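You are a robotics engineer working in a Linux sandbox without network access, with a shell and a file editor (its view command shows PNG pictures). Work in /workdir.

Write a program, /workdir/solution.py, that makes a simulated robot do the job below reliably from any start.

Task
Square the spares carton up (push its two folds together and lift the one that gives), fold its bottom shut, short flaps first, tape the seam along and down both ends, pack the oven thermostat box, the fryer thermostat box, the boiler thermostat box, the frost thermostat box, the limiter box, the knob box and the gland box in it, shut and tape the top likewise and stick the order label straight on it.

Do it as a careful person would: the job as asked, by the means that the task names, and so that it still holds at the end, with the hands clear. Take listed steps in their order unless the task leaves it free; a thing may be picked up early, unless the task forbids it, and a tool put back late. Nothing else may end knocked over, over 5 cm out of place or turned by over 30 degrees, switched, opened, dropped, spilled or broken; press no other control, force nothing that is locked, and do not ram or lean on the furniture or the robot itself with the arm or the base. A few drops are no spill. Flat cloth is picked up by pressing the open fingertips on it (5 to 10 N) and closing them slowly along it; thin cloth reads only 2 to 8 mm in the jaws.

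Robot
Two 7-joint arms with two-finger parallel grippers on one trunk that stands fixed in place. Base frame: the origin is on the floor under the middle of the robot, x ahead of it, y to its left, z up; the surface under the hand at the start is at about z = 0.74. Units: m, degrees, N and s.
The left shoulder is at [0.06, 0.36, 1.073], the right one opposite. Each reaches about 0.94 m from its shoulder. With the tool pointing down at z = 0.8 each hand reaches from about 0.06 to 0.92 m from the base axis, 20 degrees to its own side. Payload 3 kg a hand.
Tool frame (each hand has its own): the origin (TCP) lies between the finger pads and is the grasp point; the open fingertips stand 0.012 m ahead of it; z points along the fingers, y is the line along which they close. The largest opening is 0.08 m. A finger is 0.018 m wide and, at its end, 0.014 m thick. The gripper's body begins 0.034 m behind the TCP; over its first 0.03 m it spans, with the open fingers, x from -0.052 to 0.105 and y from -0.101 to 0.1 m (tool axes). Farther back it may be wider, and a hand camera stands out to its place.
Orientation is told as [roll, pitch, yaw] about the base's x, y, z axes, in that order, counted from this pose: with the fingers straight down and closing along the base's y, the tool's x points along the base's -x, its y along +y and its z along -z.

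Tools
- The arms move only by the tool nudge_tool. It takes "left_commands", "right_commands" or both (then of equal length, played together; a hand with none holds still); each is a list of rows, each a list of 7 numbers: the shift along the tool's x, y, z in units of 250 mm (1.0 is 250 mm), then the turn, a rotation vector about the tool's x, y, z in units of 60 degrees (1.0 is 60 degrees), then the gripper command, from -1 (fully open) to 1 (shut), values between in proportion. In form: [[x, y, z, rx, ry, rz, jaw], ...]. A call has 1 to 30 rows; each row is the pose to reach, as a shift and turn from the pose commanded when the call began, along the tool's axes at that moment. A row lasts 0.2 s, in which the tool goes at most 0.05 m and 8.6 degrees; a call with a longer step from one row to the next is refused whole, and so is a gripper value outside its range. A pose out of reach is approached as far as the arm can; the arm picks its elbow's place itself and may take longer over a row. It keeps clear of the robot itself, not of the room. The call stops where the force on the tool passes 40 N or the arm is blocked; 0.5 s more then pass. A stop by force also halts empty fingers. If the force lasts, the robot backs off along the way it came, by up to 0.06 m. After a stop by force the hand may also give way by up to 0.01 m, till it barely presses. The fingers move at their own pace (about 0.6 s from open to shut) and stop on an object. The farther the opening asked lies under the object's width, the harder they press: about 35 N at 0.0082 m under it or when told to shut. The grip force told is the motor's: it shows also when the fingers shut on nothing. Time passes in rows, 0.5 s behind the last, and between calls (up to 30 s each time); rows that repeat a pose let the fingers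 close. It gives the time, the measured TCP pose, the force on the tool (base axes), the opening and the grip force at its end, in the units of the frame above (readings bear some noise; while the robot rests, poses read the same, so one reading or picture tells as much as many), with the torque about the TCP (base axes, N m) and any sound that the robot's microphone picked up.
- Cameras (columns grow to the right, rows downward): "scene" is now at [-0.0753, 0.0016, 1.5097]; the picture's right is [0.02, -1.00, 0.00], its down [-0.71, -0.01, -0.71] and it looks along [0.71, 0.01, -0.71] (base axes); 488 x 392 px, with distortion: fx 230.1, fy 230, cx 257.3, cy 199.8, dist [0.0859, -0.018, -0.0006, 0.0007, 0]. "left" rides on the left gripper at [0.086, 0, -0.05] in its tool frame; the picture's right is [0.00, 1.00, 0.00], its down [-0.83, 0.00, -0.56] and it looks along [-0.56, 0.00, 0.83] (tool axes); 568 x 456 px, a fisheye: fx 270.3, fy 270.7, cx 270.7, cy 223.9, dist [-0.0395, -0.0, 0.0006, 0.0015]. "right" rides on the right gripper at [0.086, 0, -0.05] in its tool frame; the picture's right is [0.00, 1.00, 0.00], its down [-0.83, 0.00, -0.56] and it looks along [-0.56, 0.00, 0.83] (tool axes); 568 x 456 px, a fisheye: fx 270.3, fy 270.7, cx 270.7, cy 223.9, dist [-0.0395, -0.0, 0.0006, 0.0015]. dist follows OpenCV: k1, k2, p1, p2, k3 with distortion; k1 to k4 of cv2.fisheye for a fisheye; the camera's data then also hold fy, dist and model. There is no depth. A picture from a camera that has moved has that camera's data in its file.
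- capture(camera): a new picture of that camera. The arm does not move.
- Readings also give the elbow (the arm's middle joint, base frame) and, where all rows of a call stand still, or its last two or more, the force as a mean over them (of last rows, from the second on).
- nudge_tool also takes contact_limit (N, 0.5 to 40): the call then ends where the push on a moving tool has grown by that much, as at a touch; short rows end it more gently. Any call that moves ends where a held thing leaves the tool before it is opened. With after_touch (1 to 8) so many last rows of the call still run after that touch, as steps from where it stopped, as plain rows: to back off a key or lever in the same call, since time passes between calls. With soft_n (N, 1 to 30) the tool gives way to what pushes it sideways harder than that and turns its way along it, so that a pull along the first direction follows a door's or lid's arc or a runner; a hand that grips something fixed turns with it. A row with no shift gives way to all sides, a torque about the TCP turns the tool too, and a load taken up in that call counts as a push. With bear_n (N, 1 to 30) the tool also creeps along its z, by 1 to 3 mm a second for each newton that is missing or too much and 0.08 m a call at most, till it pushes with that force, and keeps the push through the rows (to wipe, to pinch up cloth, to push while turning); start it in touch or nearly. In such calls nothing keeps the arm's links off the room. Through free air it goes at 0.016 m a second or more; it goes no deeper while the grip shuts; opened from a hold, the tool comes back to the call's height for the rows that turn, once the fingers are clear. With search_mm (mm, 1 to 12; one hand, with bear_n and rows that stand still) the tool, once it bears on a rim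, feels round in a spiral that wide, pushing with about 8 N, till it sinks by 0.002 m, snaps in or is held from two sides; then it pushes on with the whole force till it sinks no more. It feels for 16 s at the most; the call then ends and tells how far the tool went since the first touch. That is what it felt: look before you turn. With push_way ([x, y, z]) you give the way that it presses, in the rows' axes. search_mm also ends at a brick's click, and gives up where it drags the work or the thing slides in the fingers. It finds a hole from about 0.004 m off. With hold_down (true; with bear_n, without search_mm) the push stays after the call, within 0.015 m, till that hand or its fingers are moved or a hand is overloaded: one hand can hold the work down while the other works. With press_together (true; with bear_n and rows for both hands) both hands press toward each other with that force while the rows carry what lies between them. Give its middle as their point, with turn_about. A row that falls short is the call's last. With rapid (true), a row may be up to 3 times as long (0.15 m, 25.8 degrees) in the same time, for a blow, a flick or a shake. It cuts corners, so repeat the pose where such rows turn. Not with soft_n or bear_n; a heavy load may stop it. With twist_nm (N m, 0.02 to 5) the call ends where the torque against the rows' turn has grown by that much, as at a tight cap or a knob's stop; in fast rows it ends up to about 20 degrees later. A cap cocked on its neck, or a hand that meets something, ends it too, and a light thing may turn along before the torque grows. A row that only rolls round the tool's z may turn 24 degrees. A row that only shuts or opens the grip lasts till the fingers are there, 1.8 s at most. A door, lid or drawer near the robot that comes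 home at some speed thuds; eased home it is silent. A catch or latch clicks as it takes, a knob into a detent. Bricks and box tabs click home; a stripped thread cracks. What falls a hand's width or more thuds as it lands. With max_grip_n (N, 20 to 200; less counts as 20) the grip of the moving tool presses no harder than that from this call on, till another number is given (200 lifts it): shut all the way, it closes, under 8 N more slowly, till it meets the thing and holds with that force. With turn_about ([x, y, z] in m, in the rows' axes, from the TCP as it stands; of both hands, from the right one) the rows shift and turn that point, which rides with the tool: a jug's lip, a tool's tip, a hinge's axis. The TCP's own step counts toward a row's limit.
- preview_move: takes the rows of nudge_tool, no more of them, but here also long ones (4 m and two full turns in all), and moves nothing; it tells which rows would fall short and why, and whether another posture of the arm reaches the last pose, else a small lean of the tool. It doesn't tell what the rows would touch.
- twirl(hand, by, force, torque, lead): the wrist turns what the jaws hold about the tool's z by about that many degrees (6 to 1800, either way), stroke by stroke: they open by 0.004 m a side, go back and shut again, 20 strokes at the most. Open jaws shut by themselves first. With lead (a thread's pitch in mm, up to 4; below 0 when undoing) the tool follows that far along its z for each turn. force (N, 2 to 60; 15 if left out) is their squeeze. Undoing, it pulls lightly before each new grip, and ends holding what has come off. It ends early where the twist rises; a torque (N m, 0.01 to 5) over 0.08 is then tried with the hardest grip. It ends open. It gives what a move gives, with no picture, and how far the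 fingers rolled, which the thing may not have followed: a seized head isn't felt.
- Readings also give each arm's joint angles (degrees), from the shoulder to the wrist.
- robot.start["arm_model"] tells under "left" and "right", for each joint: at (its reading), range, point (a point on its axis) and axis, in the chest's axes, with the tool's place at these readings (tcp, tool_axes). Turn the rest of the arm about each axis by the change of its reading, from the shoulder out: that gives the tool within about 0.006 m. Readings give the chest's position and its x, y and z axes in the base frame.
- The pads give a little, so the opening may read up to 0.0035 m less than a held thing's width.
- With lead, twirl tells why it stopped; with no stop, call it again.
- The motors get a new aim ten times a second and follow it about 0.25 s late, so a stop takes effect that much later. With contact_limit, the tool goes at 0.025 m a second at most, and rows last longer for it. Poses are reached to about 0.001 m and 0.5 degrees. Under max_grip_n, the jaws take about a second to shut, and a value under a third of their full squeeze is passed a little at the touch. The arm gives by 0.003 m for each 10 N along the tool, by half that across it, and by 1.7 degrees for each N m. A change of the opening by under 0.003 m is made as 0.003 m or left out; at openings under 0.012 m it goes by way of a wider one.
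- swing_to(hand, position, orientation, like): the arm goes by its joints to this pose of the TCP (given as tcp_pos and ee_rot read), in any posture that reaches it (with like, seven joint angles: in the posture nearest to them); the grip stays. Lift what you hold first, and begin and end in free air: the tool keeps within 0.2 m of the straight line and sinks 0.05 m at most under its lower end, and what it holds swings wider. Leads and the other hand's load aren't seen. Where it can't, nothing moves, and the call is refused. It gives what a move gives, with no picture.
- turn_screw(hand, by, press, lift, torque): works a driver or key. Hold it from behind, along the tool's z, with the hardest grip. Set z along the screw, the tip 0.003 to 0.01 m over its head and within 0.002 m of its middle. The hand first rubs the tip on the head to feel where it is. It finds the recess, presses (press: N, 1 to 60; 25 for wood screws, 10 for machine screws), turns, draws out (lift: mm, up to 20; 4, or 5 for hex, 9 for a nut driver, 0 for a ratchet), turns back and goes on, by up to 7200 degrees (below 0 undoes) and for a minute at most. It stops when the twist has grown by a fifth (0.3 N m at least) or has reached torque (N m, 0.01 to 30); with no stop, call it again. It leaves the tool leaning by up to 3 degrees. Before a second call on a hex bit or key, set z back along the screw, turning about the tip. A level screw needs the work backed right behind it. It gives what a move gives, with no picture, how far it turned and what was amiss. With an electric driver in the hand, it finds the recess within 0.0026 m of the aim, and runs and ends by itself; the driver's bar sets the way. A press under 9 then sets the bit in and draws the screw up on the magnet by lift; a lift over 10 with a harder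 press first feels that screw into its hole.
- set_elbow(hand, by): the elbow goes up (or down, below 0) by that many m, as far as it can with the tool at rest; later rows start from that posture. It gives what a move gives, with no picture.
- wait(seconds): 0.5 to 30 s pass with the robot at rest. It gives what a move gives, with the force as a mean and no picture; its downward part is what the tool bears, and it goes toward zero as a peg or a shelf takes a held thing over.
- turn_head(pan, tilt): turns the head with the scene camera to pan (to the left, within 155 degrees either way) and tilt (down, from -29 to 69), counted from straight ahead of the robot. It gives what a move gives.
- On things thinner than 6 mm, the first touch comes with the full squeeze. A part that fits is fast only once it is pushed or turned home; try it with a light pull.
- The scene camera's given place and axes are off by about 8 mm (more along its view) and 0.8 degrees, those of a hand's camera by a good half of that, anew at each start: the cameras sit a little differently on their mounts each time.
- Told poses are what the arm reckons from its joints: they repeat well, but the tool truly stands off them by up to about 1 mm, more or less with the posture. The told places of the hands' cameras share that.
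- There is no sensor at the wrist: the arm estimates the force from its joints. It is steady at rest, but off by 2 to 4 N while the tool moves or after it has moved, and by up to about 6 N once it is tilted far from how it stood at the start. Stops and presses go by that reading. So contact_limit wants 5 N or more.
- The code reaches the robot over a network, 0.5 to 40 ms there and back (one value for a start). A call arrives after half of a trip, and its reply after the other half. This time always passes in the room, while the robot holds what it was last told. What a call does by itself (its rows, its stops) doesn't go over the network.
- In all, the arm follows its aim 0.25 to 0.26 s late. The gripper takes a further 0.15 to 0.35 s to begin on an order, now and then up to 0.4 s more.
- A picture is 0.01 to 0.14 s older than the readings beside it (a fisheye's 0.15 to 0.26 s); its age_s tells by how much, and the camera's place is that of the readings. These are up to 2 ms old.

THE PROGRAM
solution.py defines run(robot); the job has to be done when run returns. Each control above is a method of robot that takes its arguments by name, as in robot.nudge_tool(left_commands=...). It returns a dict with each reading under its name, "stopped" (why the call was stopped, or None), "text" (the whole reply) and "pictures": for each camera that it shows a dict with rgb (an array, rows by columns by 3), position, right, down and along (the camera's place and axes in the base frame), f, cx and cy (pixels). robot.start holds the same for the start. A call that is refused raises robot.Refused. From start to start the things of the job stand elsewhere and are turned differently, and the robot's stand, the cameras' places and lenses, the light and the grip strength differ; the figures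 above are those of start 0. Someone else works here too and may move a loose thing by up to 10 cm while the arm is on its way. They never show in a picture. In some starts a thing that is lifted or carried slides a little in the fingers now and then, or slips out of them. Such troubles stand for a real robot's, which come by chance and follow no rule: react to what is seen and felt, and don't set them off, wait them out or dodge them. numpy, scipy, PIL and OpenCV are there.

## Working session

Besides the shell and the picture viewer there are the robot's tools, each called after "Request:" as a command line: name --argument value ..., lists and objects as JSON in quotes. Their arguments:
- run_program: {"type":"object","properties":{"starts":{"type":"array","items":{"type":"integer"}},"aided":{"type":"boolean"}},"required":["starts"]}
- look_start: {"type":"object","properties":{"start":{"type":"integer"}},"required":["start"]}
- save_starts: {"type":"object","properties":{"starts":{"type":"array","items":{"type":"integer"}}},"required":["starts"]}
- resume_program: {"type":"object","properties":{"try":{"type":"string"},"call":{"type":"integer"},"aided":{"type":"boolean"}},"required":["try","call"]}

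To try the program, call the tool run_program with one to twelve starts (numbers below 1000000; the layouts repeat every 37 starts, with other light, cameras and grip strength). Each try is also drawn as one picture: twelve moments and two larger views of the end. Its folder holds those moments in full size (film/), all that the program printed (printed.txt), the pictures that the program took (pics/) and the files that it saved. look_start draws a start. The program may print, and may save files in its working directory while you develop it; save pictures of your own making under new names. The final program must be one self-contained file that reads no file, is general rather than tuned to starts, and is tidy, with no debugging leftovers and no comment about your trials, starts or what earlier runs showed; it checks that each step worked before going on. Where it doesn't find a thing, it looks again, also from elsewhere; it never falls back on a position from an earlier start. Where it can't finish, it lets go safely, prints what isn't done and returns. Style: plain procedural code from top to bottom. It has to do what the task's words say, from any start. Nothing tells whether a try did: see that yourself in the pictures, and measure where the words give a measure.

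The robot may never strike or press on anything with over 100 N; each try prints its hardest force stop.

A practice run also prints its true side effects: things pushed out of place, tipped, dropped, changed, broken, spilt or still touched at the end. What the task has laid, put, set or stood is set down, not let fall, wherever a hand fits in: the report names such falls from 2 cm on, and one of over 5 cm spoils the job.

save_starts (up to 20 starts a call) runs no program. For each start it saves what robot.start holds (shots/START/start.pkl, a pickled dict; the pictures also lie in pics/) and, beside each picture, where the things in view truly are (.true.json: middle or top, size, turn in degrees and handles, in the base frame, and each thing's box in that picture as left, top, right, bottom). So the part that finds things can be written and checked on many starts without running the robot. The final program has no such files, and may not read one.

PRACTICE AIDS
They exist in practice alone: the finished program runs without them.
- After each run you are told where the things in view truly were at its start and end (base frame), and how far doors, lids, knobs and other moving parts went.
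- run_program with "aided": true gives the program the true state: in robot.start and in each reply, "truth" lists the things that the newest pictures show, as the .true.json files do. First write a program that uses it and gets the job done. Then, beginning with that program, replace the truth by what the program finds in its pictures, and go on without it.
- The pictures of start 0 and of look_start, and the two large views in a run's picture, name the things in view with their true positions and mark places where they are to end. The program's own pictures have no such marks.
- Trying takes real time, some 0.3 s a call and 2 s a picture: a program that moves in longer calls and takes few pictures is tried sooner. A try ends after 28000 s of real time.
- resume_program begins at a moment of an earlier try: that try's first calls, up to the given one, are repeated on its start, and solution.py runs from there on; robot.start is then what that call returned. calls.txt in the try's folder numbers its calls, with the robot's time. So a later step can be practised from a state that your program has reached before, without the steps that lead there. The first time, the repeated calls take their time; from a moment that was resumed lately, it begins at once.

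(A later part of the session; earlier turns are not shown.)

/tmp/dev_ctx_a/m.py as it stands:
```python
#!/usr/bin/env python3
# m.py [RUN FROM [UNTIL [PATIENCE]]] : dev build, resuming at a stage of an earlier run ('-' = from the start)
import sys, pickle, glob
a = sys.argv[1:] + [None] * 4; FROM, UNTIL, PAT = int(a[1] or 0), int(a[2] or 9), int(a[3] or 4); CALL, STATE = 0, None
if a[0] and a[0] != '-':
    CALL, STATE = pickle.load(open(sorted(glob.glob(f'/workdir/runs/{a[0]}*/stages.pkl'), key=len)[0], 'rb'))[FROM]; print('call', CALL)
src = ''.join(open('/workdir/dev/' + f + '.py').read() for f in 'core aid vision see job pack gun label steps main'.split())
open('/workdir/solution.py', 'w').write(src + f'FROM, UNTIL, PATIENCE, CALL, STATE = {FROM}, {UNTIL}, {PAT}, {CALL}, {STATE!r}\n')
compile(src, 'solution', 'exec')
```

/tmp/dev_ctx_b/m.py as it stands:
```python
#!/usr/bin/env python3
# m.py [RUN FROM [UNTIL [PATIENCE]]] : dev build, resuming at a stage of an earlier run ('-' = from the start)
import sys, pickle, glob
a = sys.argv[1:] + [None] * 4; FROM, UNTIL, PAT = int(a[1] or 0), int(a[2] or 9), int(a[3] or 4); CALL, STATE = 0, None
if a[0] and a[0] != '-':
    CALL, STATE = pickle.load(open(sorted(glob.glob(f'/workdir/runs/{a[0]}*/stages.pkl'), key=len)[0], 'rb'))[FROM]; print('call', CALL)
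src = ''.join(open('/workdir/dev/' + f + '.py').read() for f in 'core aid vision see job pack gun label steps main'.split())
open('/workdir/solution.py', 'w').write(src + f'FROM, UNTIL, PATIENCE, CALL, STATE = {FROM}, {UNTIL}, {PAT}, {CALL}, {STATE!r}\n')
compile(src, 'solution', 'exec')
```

View /workdir/view/a.png

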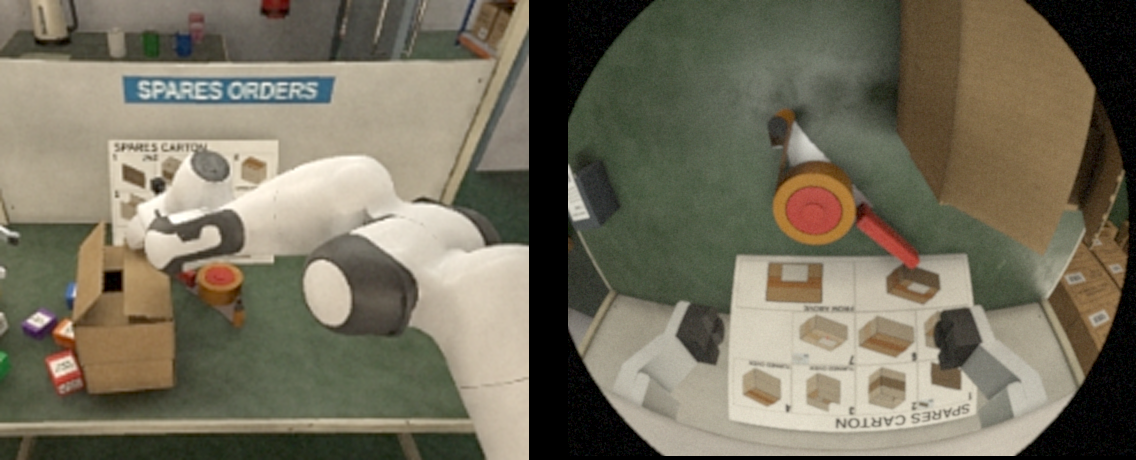

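```bash
cd /workdir/dev; cp old/gun_122.py gun.py; sed -n '/^def shut_carton/,/^def slide_gun/p' gun.py; ./b.py; ./m.py - 0 9 4
```

```text
def shut_carton():
    return Block(S.centre, S.yaw, (2 * (LONG + CARD), 2 * (WIDE + CARD), S.top + 0.06 - TABLE))


def handle_grasp(middle, yaw):
    """A pose in which the right hand gets at the handle of the fallen gun."""
    blocks = feeder() + [shut_carton(), Block(middle + 0.15 * way(yaw), yaw, (0.15, 0.1, 0.11))]
    for roll, along, (twist, lean) in product((0, 20, -20, 35, -35), (0.03, 0, -0.03), ((0, -19), (180, 25), (180, 45), (0, 10), (0, 35))):
        p, R = at(middle + along * way(yaw), max(middle[2], 0.77)), rot(way(yaw), roll) @ upright(yaw + twist) @ rot(Y, lean)
        points = np.vstack([hand_points(0.06) - back * Z for back in (0, 0.04, 0.08)]) @ R.T + p
        route = p + 0.01 * X, p + 0.12 * Z, drawn_in('right', p - 0.08 * R[:, 2], 1.05) + 0.02 * X
        if clearance(points, blocks) > 0.002 and all(posture('right', q, R) is not None for q in route):
            print('   grasp', roll, along, twist, lean)  #DEV
            return p, R
    raise Trouble('the tape gun has fallen where the hand cannot get at it')


def push_carton_off():
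    find_carton()
    (x, y, _), to, low = S.centre, S.spot[1] + 0.15, S.top - 0.015
    push = (y - 0.19, ABOVE), (y - 0.19, low), (to - WIDE - CARD, low), (to - 0.2, ABOVE)
    go(right=[touching(A(x, *place), leaning(Y, 55)) for place in push], jaws={'right': 0.06}, step=0.015)
    S.centre = A(x, max(y, to), 0)
    st('turned')  #DEV


def fetch_gun():
    """Make room and carry the fallen gun there; if it lies there already, tip it onto its next side."""
    if S.centre[1] < S.spot[1] + 0.13:
        push_carton_off()
    free = A(0.56, S.spot[1] - 0.12, 0)
    views = look_down('right', free + 0.15 * X)
    middle, yaw = find_on_right('tape gun', handle_in, views)
    middle, yaw = handle_in(look_down('right', middle, 0, 1.05) + views) or (middle, yaw)
    p, R = handle_grasp(middle, yaw)
    over('right', p - 0.08 * R[:, 2], R, 0.06, height=1.05)
    go(right=(p - 0.08 * R[:, 2], R))
    go(right=(p, R), step=0.008, hold=1, options={'contact_limit': 12})
    grip('right', 0, 4, max_grip_n=200)
    print('   pinched', opening('right')); snap('gun pinched', 'scene')  #DEV
    need(0.017 < opening('right') < 0.042, 'the tape gun was not in the jaws')
    to, turned = at(free + rot(Z, -yaw) @ (p - middle), p[2]), rot(Z, -yaw) @ R
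    if np.linalg.norm(at(middle, 0) - free) < 0.1 and abs(yaw) < 30:
        tip, height = (78, 0.832) if opening('right') < 0.027 else (50, 0.812)
        go(right=[(at(to, 0.8), turned), (at(to, height), rot(X, tip) @ turned)], step=0.01, turn=5, hold=1)
    else:
        go(right=[(p + 0.12 * Z, R), (A(p[0], to[1], p[2] + 0.12), R), (to + 0.12 * Z, turned)], step=0.02)
        go(right=(to + 0.004 * Z, turned), step=0.008, hold=1)
    snap('gun down', 'scene')  #DEV
    grip('right', 0.07)
    shift('right', -0.08 * S.aim['right'][1][:, 2], step=0.02)
    snap('gun left', 'scene')  #DEV
    S.gun = free + 0.045 * X, 0


def find_gun():
    """Where the gun lies; one that has fallen far off or on a wrong side is set right first."""
    for _ in range(6):
        place, yaw = S.gun
        views = look_down('right', place + 0.04 * way(yaw), yaw, 0.97)
        with suppress(Trouble):
            S.gun, S.label = find_on_right('tape gun', gun_in, views), label_in(views) or S.label
            if np.linalg.norm(S.gun[0] - place) < 0.12:
                return S.gun
        need(S.home and S.top, 'the tape gun is not to be seen')
        fetch_gun()
    raise Trouble('the tape gun does not lie hub up')


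def slide_gun(to, heading):
unused set()
1689 lines; longest 140 ; over 140: 0
```

Request:
run_program --starts '[323,324,325,326,327,328,329,330,331,332,333,334]' --aided true

```text
start 323: the program ran to its end; ended at 992 s after 512 calls; force stops 0; side effects: none; picture: runs/124_start323/film.png
truly, at the start (base frame, m): spares carton middle [0.652, 0.045, 0.742], turned -88.0 degrees; oven thermostat box middle [0.528, 0.219, 0.76], turned -133.0 degrees; spares carton inside top [0.607, 0.043, 0.828], turned -88.0 degrees; fryer thermostat box middle [0.617, 0.406, 0.76], turned 111.0 degrees; boiler thermostat box middle [0.763, 0.25, 0.76], turned -146.0 degrees; frost thermostat box middle [0.516, 0.363, 0.76], turned 178.0 degrees; limiter box middle [0.633, 0.246, 0.758], turned 60.0 degrees; knob box middle [0.85, 0.401, 0.761], turned 31.0 degrees; gland box middle [0.723, 0.354, 0.755], turned -3.0 degrees; order label middle [0.754, -0.518, 0.815], turned -89.0 degrees; spares carton back bottom flap middle [0.566, -0.129, 0.752], turned to 0.0 degrees (shut 90.0, open 0.0); spares carton front bottom flap middle [0.558, 0.041, 0.742], turned to 0.0 degrees (shut 90.0, open 0.0); spares carton left bottom flap middle [0.561, 0.076, 0.749], turned to 0.0 degrees (shut 90.0, open 0.0); spares carton back wall middle [0.659, -0.125, 0.752], turned to 178.0 degrees (shut 90.0, open 0.0); spares carton left wall middle [0.65, 0.08, 0.749], turned to 2.0 degrees (shut 90.0, open 0.0); spares carton back top flap middle [0.753, -0.121, 0.752], turned to 0.0 degrees (shut 90.0, open 0.0)
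truly, at the end (base frame, m): spares carton middle [0.635, 0.078, 0.792], turned 0.0 degrees; order label middle [0.638, -0.057, 0.845], turned -90.0 degrees
truly, parts that move: spares carton back bottom flap turns from 90 (shut) to 0 (open) degrees: 0 at the start, 0 to 90.3 on the way, 90 at the end; spares carton front bottom flap turns from 90 (shut) to 0 (open) degrees: 0 at the start, 0 to 90.3 on the way, 90 at the end; spares carton left bottom flap turns from 90 (shut) to 0 (open) degrees: 0 at the start, 0 to 99.6 on the way, 89.8 at the end; spares carton back wall turns from 90 (shut) to 0 (open) degrees: 178 at the start, 45 to 178 on the way, 90.1 at the end; spares carton left wall turns from 90 (shut) to 0 (open) degrees: 2 at the start, 2 to 135 on the way, 89.9 at the end; spares carton back top flap turns from 90 (shut) to 0 (open) degrees: 0 at the start, -24.6 to 90.3 on the way, 90.2 at the end; spares carton left top flap turns from 90 (shut) to 0 (open) degrees: 0 at the start, 0 to 99.6 on the way, 89.9 at the end; spares carton front top flap turns from 90 (shut) to 0 (open) degrees: 0 at the start, -24.6 to 90.3 on the way, 90.2 at the end
The label lies 0.5 degrees off the seam.
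The carton is packed, taped and labelled.

start 324: the program ran to its end; ended at 1095 s after 562 calls; force stops 0; side effects: none; picture: runs/124_start324/film.png
truly, at the start (base frame, m): spares carton middle [0.65, 0.031, 0.742], turned -98.0 degrees; oven thermostat box middle [0.541, 0.395, 0.76], turned 134.0 degrees; spares carton inside top [0.606, 0.037, 0.828], turned -98.0 degrees; fryer thermostat box middle [0.571, 0.22, 0.76], turned -34.0 degrees; boiler thermostat box middle [0.734, 0.401, 0.76], turned -22.0 degrees; frost thermostat box middle [0.737, 0.233, 0.76], turned 106.0 degrees; limiter box middle [0.63, 0.344, 0.758], turned -12.0 degrees; knob box middle [0.727, 0.305, 0.761], turned -90.0 degrees; gland box middle [0.856, 0.065, 0.755], turned 20.0 degrees; order label middle [0.675, -0.535, 0.815], turned -90.0 degrees; spares carton back bottom flap middle [0.532, -0.124, 0.752], turned to 0.0 degrees (shut 90.0, open 0.0); spares carton back wall middle [0.625, -0.137, 0.752], turned to 178.0 degrees (shut 90.0, open 0.0); spares carton front bottom flap middle [0.557, 0.044, 0.742], turned to 0.0 degrees (shut 90.0, open 0.0); spares carton left bottom flap middle [0.566, 0.079, 0.749], turned to 0.0 degrees (shut 90.0, open 0.0); spares carton back top flap middle [0.718, -0.151, 0.752], turned to 0.0 degrees (shut 90.0, open 0.0); spares carton left wall middle [0.655, 0.065, 0.749], turned to 2.0 degrees (shut 90.0, open 0.0)
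truly, at the end (base frame, m): spares carton middle [0.637, 0.077, 0.792], turned 0.0 degrees; order label middle [0.636, -0.053, 0.845], turned -89.0 degrees; label feeder middle [0.701, -0.535, 0.777], turned -90.0 degrees; red tape gun middle [0.655, -0.364, 0.769], turned 0.0 degrees
truly, parts that move: spares carton back bottom flap turns from 90 (shut) to 0 (open) degrees: 0 at the start, 0 to 90.3 on the way, 90 at the end; spares carton back wall turns from 90 (shut) to 0 (open) degrees: 178 at the start, 45 to 178 on the way, 90.1 at the end; spares carton front bottom flap turns from 90 (shut) to 0 (open) degrees: 0 at the start, 0 to 90.3 on the way, 90.1 at the end; spares carton left bottom flap turns from 90 (shut) to 0 (open) degrees: 0 at the start, 0 to 99.1 on the way, 89.9 at the end; spares carton back top flap turns from 90 (shut) to 0 (open) degrees: 0 at the start, -24.8 to 90.3 on the way, 90.2 at the end; spares carton left wall turns from 90 (shut) to 0 (open) degrees: 2 at the start, 2 to 135 on the way, 89.9 at the end; spares carton left top flap turns from 90 (shut) to 0 (open) degrees: 0 at the start, 0 to 99.3 on the way, 89.9 at the end; spares carton front top flap turns from 90 (shut) to 0 (open) degrees: 0 at the start, -24.2 to 90.3 on the way, 90.2 at the end
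The frost thermostat box: stopped in row 14 (left hand): the held thing left the tool; the commanded pose is now the measured one
The label lies 1.4 degrees off the seam.
The carton is packed, taped and labelled.

start 325: the program ran to its end; ended at 1064 s after 544 calls; force stops 0; side effects: none; picture: runs/124_start325/film.png
truly, at the start (base frame, m): spares carton middle [0.602, -0.016, 0.742], turned -94.0 degrees; oven thermostat box middle [0.655, 0.285, 0.76], turned 40.0 degrees; spares carton inside top [0.557, -0.014, 0.828], turned -94.0 degrees; fryer thermostat box middle [0.566, 0.405, 0.76], turned 144.0 degrees; boiler thermostat box middle [0.837, 0.078, 0.76], turned -173.0 degrees; frost thermostat box middle [0.859, 0.186, 0.76], turned 178.0 degrees; limiter box middle [0.664, 0.178, 0.758], turned -144.0 degrees; knob box middle [0.718, 0.386, 0.761], turned 164.0 degrees; gland box middle [0.771, 0.287, 0.755], turned 36.0 degrees; order label middle [0.715, -0.56, 0.815], turned -105.0 degrees; spares carton back top flap middle [0.684, -0.192, 0.752], turned to 0.0 degrees (shut 90.0, open 0.0); spares carton back wall middle [0.591, -0.186, 0.752], turned to 178.0 degrees (shut 90.0, open 0.0); spares carton back bottom flap middle [0.497, -0.18, 0.752], turned to 0.0 degrees (shut 90.0, open 0.0); spares carton front top flap middle [0.695, -0.022, 0.742], turned to 0.0 degrees (shut 90.0, open 0.0); spares carton left top flap middle [0.693, 0.013, 0.749], turned to 0.0 degrees (shut 90.0, open 0.0); spares carton left wall middle [0.604, 0.019, 0.749], turned to 2.0 degrees (shut 90.0, open 0.0)
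truly, at the end (base frame, m): spares carton middle [0.636, 0.078, 0.792], turned 0.0 degrees; order label middle [0.637, -0.051, 0.845], turned -90.0 degrees
truly, parts that move: spares carton back top flap turns from 90 (shut) to 0 (open) degrees: 0 at the start, -24.4 to 90.3 on the way, 90.2 at the end; spares carton back wall turns from 90 (shut) to 0 (open) degrees: 178 at the start, 45 to 178 on the way, 90.2 at the end; spares carton back bottom flap turns from 90 (shut) to 0 (open) degrees: 0 at the start, 0 to 90.3 on the way, 90 at the end; spares carton front top flap turns from 90 (shut) to 0 (open) degrees: 0 at the start, -24.2 to 90.3 on the way, 90.2 at the end; spares carton left top flap turns from 90 (shut) to 0 (open) degrees: 0 at the start, 0 to 99.3 on the way, 89.9 at the end; spares carton left wall turns from 90 (shut) to 0 (open) degrees: 2 at the start, 2 to 135 on the way, 89.8 at the end; spares carton front bottom flap turns from 90 (shut) to 0 (open) degrees: 0 at the start, 0 to 90.3 on the way, 90 at the end; spares carton left bottom flap turns from 90 (shut) to 0 (open) degrees: 0 at the start, 0 to 99.2 on the way, 89.9 at the end
The limiter box: the limiter box is not in the jaws
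The label lies 0.2 degrees off the seam.
The carton is packed, taped and labelled.

start 326: the program ran to its end; ended at 1044 s after 538 calls; force stops 0; side effects: none; picture: runs/124_start326/film.png
truly, at the start (base frame, m): spares carton middle [0.567, 0.024, 0.742], turned -75.0 degrees; oven thermostat box middle [0.657, 0.23, 0.76], turned 107.0 degrees; spares carton inside top [0.524, 0.013, 0.828], turned -75.0 degrees; fryer thermostat box middle [0.531, 0.288, 0.76], turned 69.0 degrees; boiler thermostat box middle [0.831, 0.302, 0.76], turned 122.0 degrees; frost thermostat box middle [0.576, 0.433, 0.76], turned 63.0 degrees; limiter box middle [0.639, 0.318, 0.758], turned 95.0 degrees; knob box middle [0.745, 0.369, 0.761], turned -91.0 degrees; gland box middle [0.767, 0.472, 0.755], turned 87.0 degrees; order label middle [0.753, -0.53, 0.815], turned -100.0 degrees; spares carton back wall middle [0.612, -0.139, 0.752], turned to 178.0 degrees (shut 90.0, open 0.0); spares carton back bottom flap middle [0.522, -0.164, 0.752], turned to 0.0 degrees (shut 90.0, open 0.0); spares carton back top flap middle [0.703, -0.114, 0.752], turned to 0.0 degrees (shut 90.0, open 0.0); spares carton front bottom flap middle [0.477, -0.001, 0.742], turned to 0.0 degrees (shut 90.0, open 0.0); spares carton left wall middle [0.558, 0.058, 0.749], turned to 2.0 degrees (shut 90.0, open 0.0); red tape gun middle [0.655, -0.346, 0.769], turned 6.0 degrees
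truly, at the end (base frame, m): spares carton middle [0.634, 0.077, 0.792], turned 0.0 degrees; order label middle [0.635, -0.053, 0.845], turned -89.0 degrees; red tape gun middle [0.654, -0.341, 0.769], turned 6.0 degrees
truly, parts that move: spares carton back wall turns from 90 (shut) to 0 (open) degrees: 178 at the start, 45 to 178 on the way, 90.1 at the end; spares carton back bottom flap turns from 90 (shut) to 0 (open) degrees: 0 at the start, 0 to 90.3 on the way, 90 at the end; spares carton back top flap turns from 90 (shut) to 0 (open) degrees: 0 at the start, -24.7 to 90.3 on the way, 90.2 at the end; spares carton front bottom flap turns from 90 (shut) to 0 (open) degrees: 0 at the start, 0 to 90.3 on the way, 90.1 at the end; spares carton left wall turns from 90 (shut) to 0 (open) degrees: 2 at the start, 2 to 135 on the way, 89.9 at the end; spares carton left bottom flap turns from 90 (shut) to 0 (open) degrees: 0 at the start, 0 to 99.4 on the way, 89.8 at the end; spares carton left top flap turns from 90 (shut) to 0 (open) degrees: 0 at the start, 0 to 99.1 on the way, 89.9 at the end; spares carton front top flap turns from 90 (shut) to 0 (open) degrees: 0 at the start, -24.6 to 90.3 on the way, 90.2 at the end
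The label lies 1.1 degrees off the seam.
The carton is packed, taped and labelled.

start 327: the program ran to its end; ended at 996 s after 524 calls; force stops 0; side effects: none; picture: runs/124_start327/film.png
truly, at the start (base frame, m): oven thermostat box middle [0.51, 0.226, 0.76], turned -99.0 degrees; spares carton inside top [0.59, 0.07, 0.828], turned -90.0 degrees; fryer thermostat box middle [0.85, 0.345, 0.76], turned -108.0 degrees; boiler thermostat box middle [0.626, 0.266, 0.76], turned -88.0 degrees; frost thermostat box middle [0.569, 0.444, 0.76], turned 175.0 degrees; limiter box middle [0.722, 0.272, 0.758], turned -82.0 degrees; knob box middle [0.729, 0.391, 0.761], turned -168.0 degrees; gland box middle [0.845, 0.244, 0.755], turned 176.0 degrees; order label middle [0.675, -0.485, 0.815], turned -90.0 degrees; spares carton left bottom flap middle [0.545, 0.105, 0.749], turned to 0.0 degrees (shut 90.0, open 0.0); spares carton back bottom flap middle [0.541, -0.1, 0.752], turned to 0.0 degrees (shut 90.0, open 0.0); spares carton front bottom flap middle [0.541, 0.07, 0.742], turned to 0.0 degrees (shut 90.0, open 0.0); spares carton left wall middle [0.635, 0.105, 0.749], turned to 2.0 degrees (shut 90.0, open 0.0); spares carton back wall middle [0.635, -0.1, 0.752], turned to 178.0 degrees (shut 90.0, open 0.0); spares carton left top flap middle [0.725, 0.105, 0.749], turned to 0.0 degrees (shut 90.0, open 0.0)
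truly, at the end (base frame, m): spares carton middle [0.635, 0.077, 0.792], turned 0.0 degrees; order label middle [0.633, -0.055, 0.845], turned -89.0 degrees; label feeder middle [0.701, -0.485, 0.777], turned -90.0 degrees
truly, parts that move: spares carton left bottom flap turns from 90 (shut) to 0 (open) degrees: 0 at the start, 0 to 99.1 on the way, 89.8 at the end; spares carton back bottom flap turns from 90 (shut) to 0 (open) degrees: 0 at the start, 0 to 90.3 on the way, 90 at the end; spares carton front bottom flap turns from 90 (shut) to 0 (open) degrees: 0 at the start, 0 to 90.3 on the way, 90.1 at the end; spares carton left wall turns from 90 (shut) to 0 (open) degrees: 2 at the start, 2 to 135 on the way, 89.9 at the end; spares carton back wall turns from 90 (shut) to 0 (open) degrees: 178 at the start, 45 to 178 on the way, 90.1 at the end; spares carton left top flap turns from 90 (shut) to 0 (open) degrees: 0 at the start, 0 to 99.5 on the way, 89.9 at the end; spares carton front top flap turns from 90 (shut) to 0 (open) degrees: 0 at the start, -25 to 90.3 on the way, 90.2 at the end; spares carton back top flap turns from 90 (shut) to 0 (open) degrees: 0 at the start, -24.5 to 90.3 on the way, 90.2 at the end
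The limiter box: stopped in row 7 (left hand): the held thing left the tool; the commanded pose is now the measured one
The label lies 1.6 degrees off the seam.
The carton is packed, taped and labelled.

start 328: the program ran to its end; ended at 1181 s after 612 calls; force stops 0; side effects: none; picture: runs/124_start328/film.png
truly, at the start (base frame, m): spares carton middle [0.591, 0.005, 0.742], turned -94.0 degrees; oven thermostat box middle [0.638, 0.363, 0.76], turned 100.0 degrees; spares carton inside top [0.547, 0.008, 0.828], turned -94.0 degrees; fryer thermostat box middle [0.588, 0.461, 0.76], turned 32.0 degrees; boiler thermostat box middle [0.747, 0.29, 0.76], turned 154.0 degrees; frost thermostat box middle [0.561, 0.205, 0.76], turned 85.0 degrees; limiter box middle [0.653, 0.232, 0.758], turned -22.0 degrees; knob box middle [0.842, 0.367, 0.761], turned -179.0 degrees; gland box middle [0.756, 0.195, 0.755], turned 172.0 degrees; order label middle [0.601, -0.522, 0.815], turned -84.0 degrees; spares carton back wall middle [0.579, -0.165, 0.752], turned to 178.0 degrees (shut 90.0, open 0.0); spares carton back top flap middle [0.672, -0.172, 0.752], turned to 0.0 degrees (shut 90.0, open 0.0); spares carton back bottom flap middle [0.485, -0.158, 0.752], turned to 0.0 degrees (shut 90.0, open 0.0); red tape gun middle [0.65, -0.349, 0.769], turned -9.0 degrees; spares carton front top flap middle [0.685, -0.002, 0.742], turned to 0.0 degrees (shut 90.0, open 0.0); spares carton left wall middle [0.594, 0.04, 0.749], turned to 2.0 degrees (shut 90.0, open 0.0)
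truly, at the end (base frame, m): spares carton middle [0.636, 0.078, 0.792], turned 0.0 degrees; order label middle [0.637, -0.048, 0.845], turned -91.0 degrees; label feeder middle [0.627, -0.519, 0.777], turned -84.0 degrees; red tape gun middle [0.662, -0.342, 0.769], turned -10.0 degrees
truly, parts that move: spares carton back wall turns from 90 (shut) to 0 (open) degrees: 178 at the start, 45 to 178 on the way, 90.1 at the end; spares carton back top flap turns from 90 (shut) to 0 (open) degrees: 0 at the start, -24.7 to 90.3 on the way, 90.2 at the end; spares carton back bottom flap turns from 90 (shut) to 0 (open) degrees: 0 at the start, 0 to 90.3 on the way, 90 at the end; spares carton front top flap turns from 90 (shut) to 0 (open) degrees: 0 at the start, -25.7 to 90.3 on the way, 90.2 at the end; spares carton left wall turns from 90 (shut) to 0 (open) degrees: 2 at the start, 2 to 135 on the way, 89.9 at the end; spares carton left bottom flap turns from 90 (shut) to 0 (open) degrees: 0 at the start, 0 to 99.2 on the way, 89.8 at the end; spares carton front bottom flap turns from 90 (shut) to 0 (open) degrees: 0 at the start, 0 to 90.3 on the way, 90 at the end; spares carton left top flap turns from 90 (shut) to 0 (open) degrees: 0 at the start, 0 to 99.2 on the way, 89.9 at the end
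The limiter box: the limiter box is not in the jaws
tape_seam: the tape was not cut
The label lies 0.2 degrees off the seam.
The carton is packed, taped and labelled.

start 329: the program ran to its end; ended at 1105 s after 583 calls; force stops 0; side effects: none; picture: runs/124_start329/film.png
truly, at the start (base frame, m): spares carton middle [0.569, 0.088, 0.742], turned -89.0 degrees; oven thermostat box middle [0.521, 0.363, 0.76], turned -75.0 degrees; spares carton inside top [0.524, 0.087, 0.828], turned -89.0 degrees; fryer thermostat box middle [0.882, 0.452, 0.76], turned 143.0 degrees; boiler thermostat box middle [0.811, 0.293, 0.76], turned 160.0 degrees; frost thermostat box middle [0.699, 0.479, 0.76], turned 98.0 degrees; limiter box middle [0.649, 0.561, 0.758], turned 55.0 degrees; knob box middle [0.709, 0.3, 0.761], turned -1.0 degrees; gland box middle [0.784, 0.107, 0.755], turned -94.0 degrees; order label middle [0.615, -0.428, 0.815], turned -88.0 degrees; spares carton back bottom flap middle [0.477, -0.084, 0.752], turned to 0.0 degrees (shut 90.0, open 0.0); spares carton front bottom flap middle [0.475, 0.086, 0.742], turned to 0.0 degrees (shut 90.0, open 0.0); spares carton back wall middle [0.571, -0.082, 0.752], turned to 178.0 degrees (shut 90.0, open 0.0); spares carton left bottom flap middle [0.478, 0.122, 0.749], turned to 0.0 degrees (shut 90.0, open 0.0); spares carton left wall middle [0.568, 0.123, 0.749], turned to 2.0 degrees (shut 90.0, open 0.0); spares carton left top flap middle [0.658, 0.124, 0.749], turned to 0.0 degrees (shut 90.0, open 0.0)
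truly, at the end (base frame, m): spares carton middle [0.637, 0.127, 0.792], turned 0.0 degrees; order label middle [0.637, -0.001, 0.845], turned -88.0 degrees; label feeder middle [0.641, -0.427, 0.777], turned -88.0 degrees
truly, parts that move: spares carton back bottom flap turns from 90 (shut) to 0 (open) degrees: 0 at the start, 0 to 90.3 on the way, 90 at the end; spares carton front bottom flap turns from 90 (shut) to 0 (open) degrees: 0 at the start, 0 to 90.3 on the way, 90 at the end; spares carton back wall turns from 90 (shut) to 0 (open) degrees: 178 at the start, 45 to 178 on the way, 90.1 at the end; spares carton left bottom flap turns from 90 (shut) to 0 (open) degrees: 0 at the start, 0 to 99.7 on the way, 89.8 at the end; spares carton left wall turns from 90 (shut) to 0 (open) degrees: 2 at the start, 2 to 135 on the way, 89.9 at the end; spares carton left top flap turns from 90 (shut) to 0 (open) degrees: 0 at the start, 0 to 99.6 on the way, 89.9 at the end; spares carton front top flap turns from 90 (shut) to 0 (open) degrees: 0 at the start, -24.9 to 90.3 on the way, 90.2 at the end; spares carton back top flap turns from 90 (shut) to 0 (open) degrees: 0 at the start, -25.3 to 90.3 on the way, 90.2 at the end
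The gland box: stopped in row 8 (left hand): the held thing left the tool; the commanded pose is now the measured one
The fryer thermostat box: stopped in row 4 (left hand): the held thing left the tool; the commanded pose is now the measured one
The boiler thermostat box: stopped in row 9 (left hand): the held thing left the tool; the commanded pose is now the measured one
The knob box: stopped in row 5 (left hand): the held thing left the tool; the commanded pose is now the measured one
The label lies 1.2 degrees off the seam.
The carton is packed, taped and labelled.

start 330: the program ran to its end; ended at 1295 s after 691 calls; force stops 0; side effects: none; picture: runs/124_start330/film.png
truly, at the start (base frame, m): spares carton middle [0.635, 0.02, 0.742], turned -90.0 degrees; oven thermostat box middle [0.61, 0.23, 0.76], turned -85.0 degrees; spares carton inside top [0.59, 0.02, 0.828], turned -90.0 degrees; fryer thermostat box middle [0.739, 0.39, 0.76], turned -107.0 degrees; boiler thermostat box middle [0.753, 0.27, 0.76], turned -106.0 degrees; frost thermostat box middle [0.534, 0.399, 0.76], turned -98.0 degrees; limiter box middle [0.501, 0.304, 0.758], turned 31.0 degrees; knob box middle [0.876, 0.301, 0.761], turned 118.0 degrees; gland box middle [0.873, 0.197, 0.755], turned 159.0 degrees; order label middle [0.675, -0.535, 0.815], turned -90.0 degrees; spares carton back wall middle [0.635, -0.15, 0.752], turned to 178.0 degrees (shut 90.0, open 0.0); spares carton back top flap middle [0.729, -0.15, 0.752], turned to 0.0 degrees (shut 90.0, open 0.0); spares carton back bottom flap middle [0.541, -0.15, 0.752], turned to 0.0 degrees (shut 90.0, open 0.0); red tape gun middle [0.654, -0.375, 0.769], turned 0.0 degrees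; spares carton front top flap middle [0.729, 0.02, 0.742], turned to 0.0 degrees (shut 90.0, open 0.0); spares carton left wall middle [0.635, 0.055, 0.749], turned to 2.0 degrees (shut 90.0, open 0.0)
truly, at the end (base frame, m): spares carton middle [0.636, 0.077, 0.792], turned 0.0 degrees; order label middle [0.637, -0.054, 0.845], turned -89.0 degrees; label feeder middle [0.701, -0.535, 0.777], turned -90.0 degrees; red tape gun middle [0.652, -0.362, 0.769], turned 0.0 degrees
truly, parts that move: spares carton back wall turns from 90 (shut) to 0 (open) degrees: 178 at the start, 45 to 178 on the way, 90.1 at the end; spares carton back top flap turns from 90 (shut) to 0 (open) degrees: 0 at the start, -24.9 to 90.3 on the way, 90.2 at the end; spares carton back bottom flap turns from 90 (shut) to 0 (open) degrees: 0 at the start, 0 to 90.3 on the way, 90 at the end; spares carton front top flap turns from 90 (shut) to 0 (open) degrees: 0 at the start, -25.2 to 90.3 on the way, 90.2 at the end; spares carton left wall turns from 90 (shut) to 0 (open) degrees: 2 at the start, 2 to 135 on the way, 89.9 at the end; spares carton left bottom flap turns from 90 (shut) to 0 (open) degrees: 0 at the start, 0 to 99.2 on the way, 89.8 at the end; spares carton front bottom flap turns from 90 (shut) to 0 (open) degrees: 0 at the start, 0 to 90.3 on the way, 90.1 at the end; spares carton left top flap turns from 90 (shut) to 0 (open) degrees: 0 at the start, 0 to 99.5 on the way, 89.9 at the end
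take_gun: stopped in row 5 (right hand): the held thing left the tool; the commanded pose is now the measured one
tape_seam: stopped in row 12 (right hand): the held thing left the tool; the commanded pose is now the measured one
The fryer thermostat box: stopped in row 4 (left hand): the force on the tool changed by as much as was asked; the commanded pose now lies on the row's line, as far along as the tool got
The frost thermostat box: stopped in row 4 (left hand): the held thing left the tool; the commanded pose is now the measured one
The gland box: stopped in row 4 (left hand): the held thing left the tool; the commanded pose is now the measured one
The label lies 1.5 degrees off the seam.
The carton is packed, taped and labelled.

start 331: the program ran to its end; ended at 1203 s after 616 calls; force stops 0; side effects: none; picture: runs/124_start331/film.png
truly, at the start (base frame, m): spares carton middle [0.611, 0.015, 0.742], turned -91.0 degrees; oven thermostat box middle [0.578, 0.217, 0.76], turned -100.0 degrees; spares carton inside top [0.567, 0.016, 0.828], turned -91.0 degrees; fryer thermostat box middle [0.836, -0.003, 0.76], turned -151.0 degrees; boiler thermostat box middle [0.714, 0.224, 0.76], turned -65.0 degrees; frost thermostat box middle [0.826, 0.375, 0.76], turned -76.0 degrees; limiter box middle [0.855, 0.223, 0.758], turned 41.0 degrees; knob box middle [0.569, 0.301, 0.761], turned -54.0 degrees; gland box middle [0.857, 0.123, 0.755], turned -82.0 degrees; order label middle [0.727, -0.574, 0.815], turned -79.0 degrees; spares carton back bottom flap middle [0.515, -0.153, 0.752], turned to 0.0 degrees (shut 90.0, open 0.0); spares carton back wall middle [0.609, -0.155, 0.752], turned to 178.0 degrees (shut 90.0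, open 0.0); spares carton back top flap middle [0.703, -0.156, 0.752], turned to 0.0 degrees (shut 90.0, open 0.0); spares carton left bottom flap middle [0.522, 0.052, 0.749], turned to 0.0 degrees (shut 90.0, open 0.0); spares carton left wall middle [0.612, 0.05, 0.749], turned to 2.0 degrees (shut 90.0, open 0.0); spares carton front bottom flap middle [0.518, 0.016, 0.742], turned to 0.0 degrees (shut 90.0, open 0.0)
truly, at the end (base frame, m): spares carton middle [0.635, 0.077, 0.792], turned 0.0 degrees; order label middle [0.635, -0.052, 0.845], turned -88.0 degrees
truly, parts that move: spares carton back bottom flap turns from 90 (shut) to 0 (open) degrees: 0 at the start, 0 to 90.3 on the way, 90 at the end; spares carton back wall turns from 90 (shut) to 0 (open) degrees: 178 at the start, 45 to 178 on the way, 90.1 at the end; spares carton back top flap turns from 90 (shut) to 0 (open) degrees: 0 at the start, -24.4 to 90.3 on the way, 90.2 at the end; spares carton left bottom flap turns from 90 (shut) to 0 (open) degrees: 0 at the start, 0 to 99.2 on the way, 89.8 at the end; spares carton left wall turns from 90 (shut) to 0 (open) degrees: 2 at the start, 2 to 135 on the way, 89.9 at the end; spares carton front bottom flap turns from 90 (shut) to 0 (open) degrees: 0 at the start, 0 to 90.3 on the way, 90 at the end; spares carton left top flap turns from 90 (shut) to 0 (open) degrees: 0 at the start, 0 to 99.6 on the way, 89.9 at the end; spares carton front top flap turns from 90 (shut) to 0 (open) degrees: 0 at the start, -24.4 to 90.3 on the way, 90.2 at the end
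The gland box: stopped in row 4 (left hand): the held thing left the tool; the commanded pose is now the measured one
The limiter box: the limiter box is not in the jaws
take_gun: stopped in row 8 (right hand): the held thing left the tool; the commanded pose is now the measured one
put_gun_back: stopped in row 20 (right hand): the held thing left the tool; the commanded pose is now the measured one
The limiter box: stopped in row 7 (left hand): the held thing left the tool; the commanded pose is now the measured one
The label lies 2.0 degrees off the seam.
The carton is packed, taped and labelled.

start 332: the program ran to its end; ended at 966 s after 505 calls; force stops 0; side effects: none; picture: runs/124_start332/film.png
truly, at the start (base frame, m): oven thermostat box middle [0.483, 0.363, 0.76], turned -175.0 degrees; spares carton inside top [0.54, 0.121, 0.828], turned -88.0 degrees; fryer thermostat box middle [0.666, 0.303, 0.76], turned -115.0 degrees; boiler thermostat box middle [0.813, 0.384, 0.76], turned -53.0 degrees; frost thermostat box middle [0.602, 0.407, 0.76], turned 75.0 degrees; limiter box middle [0.702, 0.485, 0.758], turned -144.0 degrees; knob box middle [0.715, 0.399, 0.761], turned -85.0 degrees; gland box middle [0.68, 0.577, 0.755], turned 71.0 degrees; order label middle [0.76, -0.457, 0.815], turned -100.0 degrees; spares carton back top flap middle [0.684, -0.045, 0.752], turned to 0.0 degrees (shut 90.0, open 0.0); spares carton back wall middle [0.59, -0.047, 0.752], turned to 178.0 degrees (shut 90.0, open 0.0); spares carton left bottom flap middle [0.493, 0.155, 0.749], turned to 0.0 degrees (shut 90.0, open 0.0); spares carton back bottom flap middle [0.496, -0.05, 0.752], turned to 0.0 degrees (shut 90.0,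 open 0.0); spares carton front top flap middle [0.678, 0.125, 0.742], turned to 0.0 degrees (shut 90.0, open 0.0); spares carton front bottom flap middle [0.491, 0.119, 0.742], turned to 0.0 degrees (shut 90.0, open 0.0); spares carton left top flap middle [0.673, 0.16, 0.749], turned to 0.0 degrees (shut 90.0, open 0.0)
truly, at the end (base frame, m): spares carton middle [0.637, 0.139, 0.792], turned 0.0 degrees; order label middle [0.633, 0.011, 0.845], turned -89.0 degrees
truly, parts that move: spares carton back top flap turns from 90 (shut) to 0 (open) degrees: 0 at the start, -24.5 to 90.3 on the way, 90.2 at the end; spares carton back wall turns from 90 (shut) to 0 (open) degrees: 178 at the start, 45 to 178 on the way, 90.1 at the end; spares carton left bottom flap turns from 90 (shut) to 0 (open) degrees: 0 at the start, 0 to 99.2 on the way, 89.9 at the end; spares carton back bottom flap turns from 90 (shut) to 0 (open) degrees: 0 at the start, 0 to 90.3 on the way, 90 at the end; spares carton front top flap turns from 90 (shut) to 0 (open) degrees: 0 at the start, -24.5 to 90.3 on the way, 90.2 at the end; spares carton front bottom flap turns from 90 (shut) to 0 (open) degrees: 0 at the start, 0 to 90.3 on the way, 90 at the end; spares carton left top flap turns from 90 (shut) to 0 (open) degrees: 0 at the start, 0 to 99.4 on the way, 89.9 at the end; spares carton left wall turns from 90 (shut) to 0 (open) degrees: 2 at the start, 2 to 135 on the way, 89.9 at the end
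The label lies 0.5 degrees off the seam.
The carton is packed, taped and labelled.

start 333: the program ran to its end; ended at 991 s after 508 calls; force stops 0; side effects: none; picture: runs/124_start333/film.png
truly, at the start (base frame, m): spares carton middle [0.614, 0.095, 0.742], turned -76.0 degrees; oven thermostat box middle [0.598, 0.542, 0.76], turned 138.0 degrees; spares carton inside top [0.571, 0.084, 0.828], turned -76.0 degrees; fryer thermostat box middle [0.742, 0.318, 0.76], turned -119.0 degrees; boiler thermostat box middle [0.825, 0.161, 0.76], turned -1.0 degrees; frost thermostat box middle [0.636, 0.304, 0.76], turned -44.0 degrees; limiter box middle [0.703, 0.478, 0.758], turned -31.0 degrees; knob box middle [0.598, 0.409, 0.761], turned -1.0 degrees; gland box middle [0.783, 0.556, 0.755], turned -95.0 degrees; order label middle [0.607, -0.458, 0.815], turned -95.0 degrees; spares carton back bottom flap middle [0.564, -0.093, 0.752], turned to 0.0 degrees (shut 90.0, open 0.0); spares carton front bottom flap middle [0.523, 0.072, 0.742], turned to 0.0 degrees (shut 90.0, open 0.0); spares carton left bottom flap middle [0.518, 0.107, 0.749], turned to 0.0 degrees (shut 90.0, open 0.0); spares carton back wall middle [0.655, -0.07, 0.752], turned to 178.0 degrees (shut 90.0, open 0.0); spares carton left wall middle [0.605, 0.129, 0.749], turned to 2.0 degrees (shut 90.0, open 0.0)
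truly, at the end (base frame, m): spares carton middle [0.637, 0.077, 0.792], turned 0.0 degrees; order label middle [0.636, -0.054, 0.845], turned -90.0 degrees; label feeder middle [0.633, -0.461, 0.777], turned -95.0 degrees
truly, parts that move: spares carton back bottom flap turns from 90 (shut) to 0 (open) degrees: 0 at the start, 0 to 90.3 on the way, 90 at the end; spares carton front bottom flap turns from 90 (shut) to 0 (open) degrees: 0 at the start, 0 to 90.3 on the way, 90.1 at the end; spares carton left bottom flap turns from 90 (shut) to 0 (open) degrees: 0 at the start, 0 to 99.2 on the way, 89.9 at the end; spares carton back wall turns from 90 (shut) to 0 (open) degrees: 178 at the start, 45 to 178 on the way, 90.1 at the end; spares carton left wall turns from 90 (shut) to 0 (open) degrees: 2 at the start, 2 to 135 on the way, 89.9 at the end; spares carton left top flap turns from 90 (shut) to 0 (open) degrees: 0 at the start, 0 to 99.6 on the way, 89.9 at the end; spares carton front top flap turns from 90 (shut) to 0 (open) degrees: 0 at the start, -25 to 90.3 on the way, 90.2 at the end; spares carton back top flap turns from 90 (shut) to 0 (open) degrees: 0 at the start, -24.9 to 90.3 on the way, 90.2 at the end
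The fryer thermostat box: stopped in row 4 (left hand): the force on the tool changed by as much as was asked; the commanded pose now lies on the row's line, as far along as the tool got
The label lies 0.2 degrees off the seam.
The carton is packed, taped and labelled.

start 334: the program ran to its end; ended at 1057 s after 534 calls; force stops 0; side effects: none; picture: runs/124_start334/film.png
truly, at the start (base frame, m): spares carton middle [0.699, 0.17, 0.742], turned -108.0 degrees; oven thermostat box middle [0.566, 0.392, 0.76], turned -21.0 degrees; spares carton inside top [0.656, 0.184, 0.828], turned -108.0 degrees; fryer thermostat box middle [0.628, 0.489, 0.76], turned 101.0 degrees; boiler thermostat box middle [0.868, 0.384, 0.76], turned -124.0 degrees; frost thermostat box middle [0.523, 0.247, 0.76], turned -39.0 degrees; limiter box middle [0.859, 0.478, 0.758], turned 11.0 degrees; knob box middle [0.744, 0.503, 0.761], turned 112.0 degrees; gland box middle [0.733, 0.402, 0.755], turned -115.0 degrees; order label middle [0.691, -0.477, 0.815], turned -93.0 degrees; spares carton back wall middle [0.645, 0.009, 0.752], turned to 178.0 degrees (shut 90.0, open 0.0); spares carton back bottom flap middle [0.556, 0.038, 0.752], turned to 0.0 degrees (shut 90.0, open 0.0); spares carton right bottom flap middle [0.549, 0.004, 0.745], turned to -0.0 degrees (shut 90.0, open 0.0); spares carton back top flap middle [0.734, -0.021, 0.752], turned to 0.0 degrees (shut 90.0, open 0.0); spares carton front bottom flap middle [0.61, 0.199, 0.742], turned to 0.0 degrees (shut 90.0, open 0.0); spares carton left wall middle [0.71, 0.203, 0.749], turned to 2.0 degrees (shut 90.0, open 0.0)
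truly, at the end (base frame, m): spares carton middle [0.634, 0.101, 0.792], turned 0.0 degrees; order label middle [0.632, -0.027, 0.845], turned -88.0 degrees; label feeder middle [0.717, -0.478, 0.777], turned -93.0 degrees
truly, parts that move: spares carton back wall turns from 90 (shut) to 0 (open) degrees: 178 at the start, 45 to 178 on the way, 90 at the end; spares carton back bottom flap turns from 90 (shut) to 0 (open) degrees: 0 at the start, 0 to 90.3 on the way, 90 at the end; spares carton right bottom flap turns from 90 (shut) to 0 (open) degrees: -0 at the start, -0 to 99 on the way, 89.8 at the end; spares carton back top flap turns from 90 (shut) to 0 (open) degrees: 0 at the start, -24.4 to 90.3 on the way, 90.1 at the end; spares carton front bottom flap turns from 90 (shut) to 0 (open) degrees: 0 at the start, 0 to 90.3 on the way, 90 at the end; spares carton left wall turns from 90 (shut) to 0 (open) degrees: 2 at the start, 2 to 135 on the way, 90 at the end; spares carton left bottom flap turns from 90 (shut) to 0 (open) degrees: 0 at the start, 0 to 99.2 on the way, 89.9 at the end; spares carton front top flap turns from 90 (shut) to 0 (open) degrees: 0 at the start, -23.9 to 90.3 on the way, 90.2 at the end
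The gland box: stopped in row 4 (left hand): the held thing left the tool; the commanded pose is now the measured one
The label lies 1.3 degrees off the seam.
The carton is packed, taped and labelled.
```

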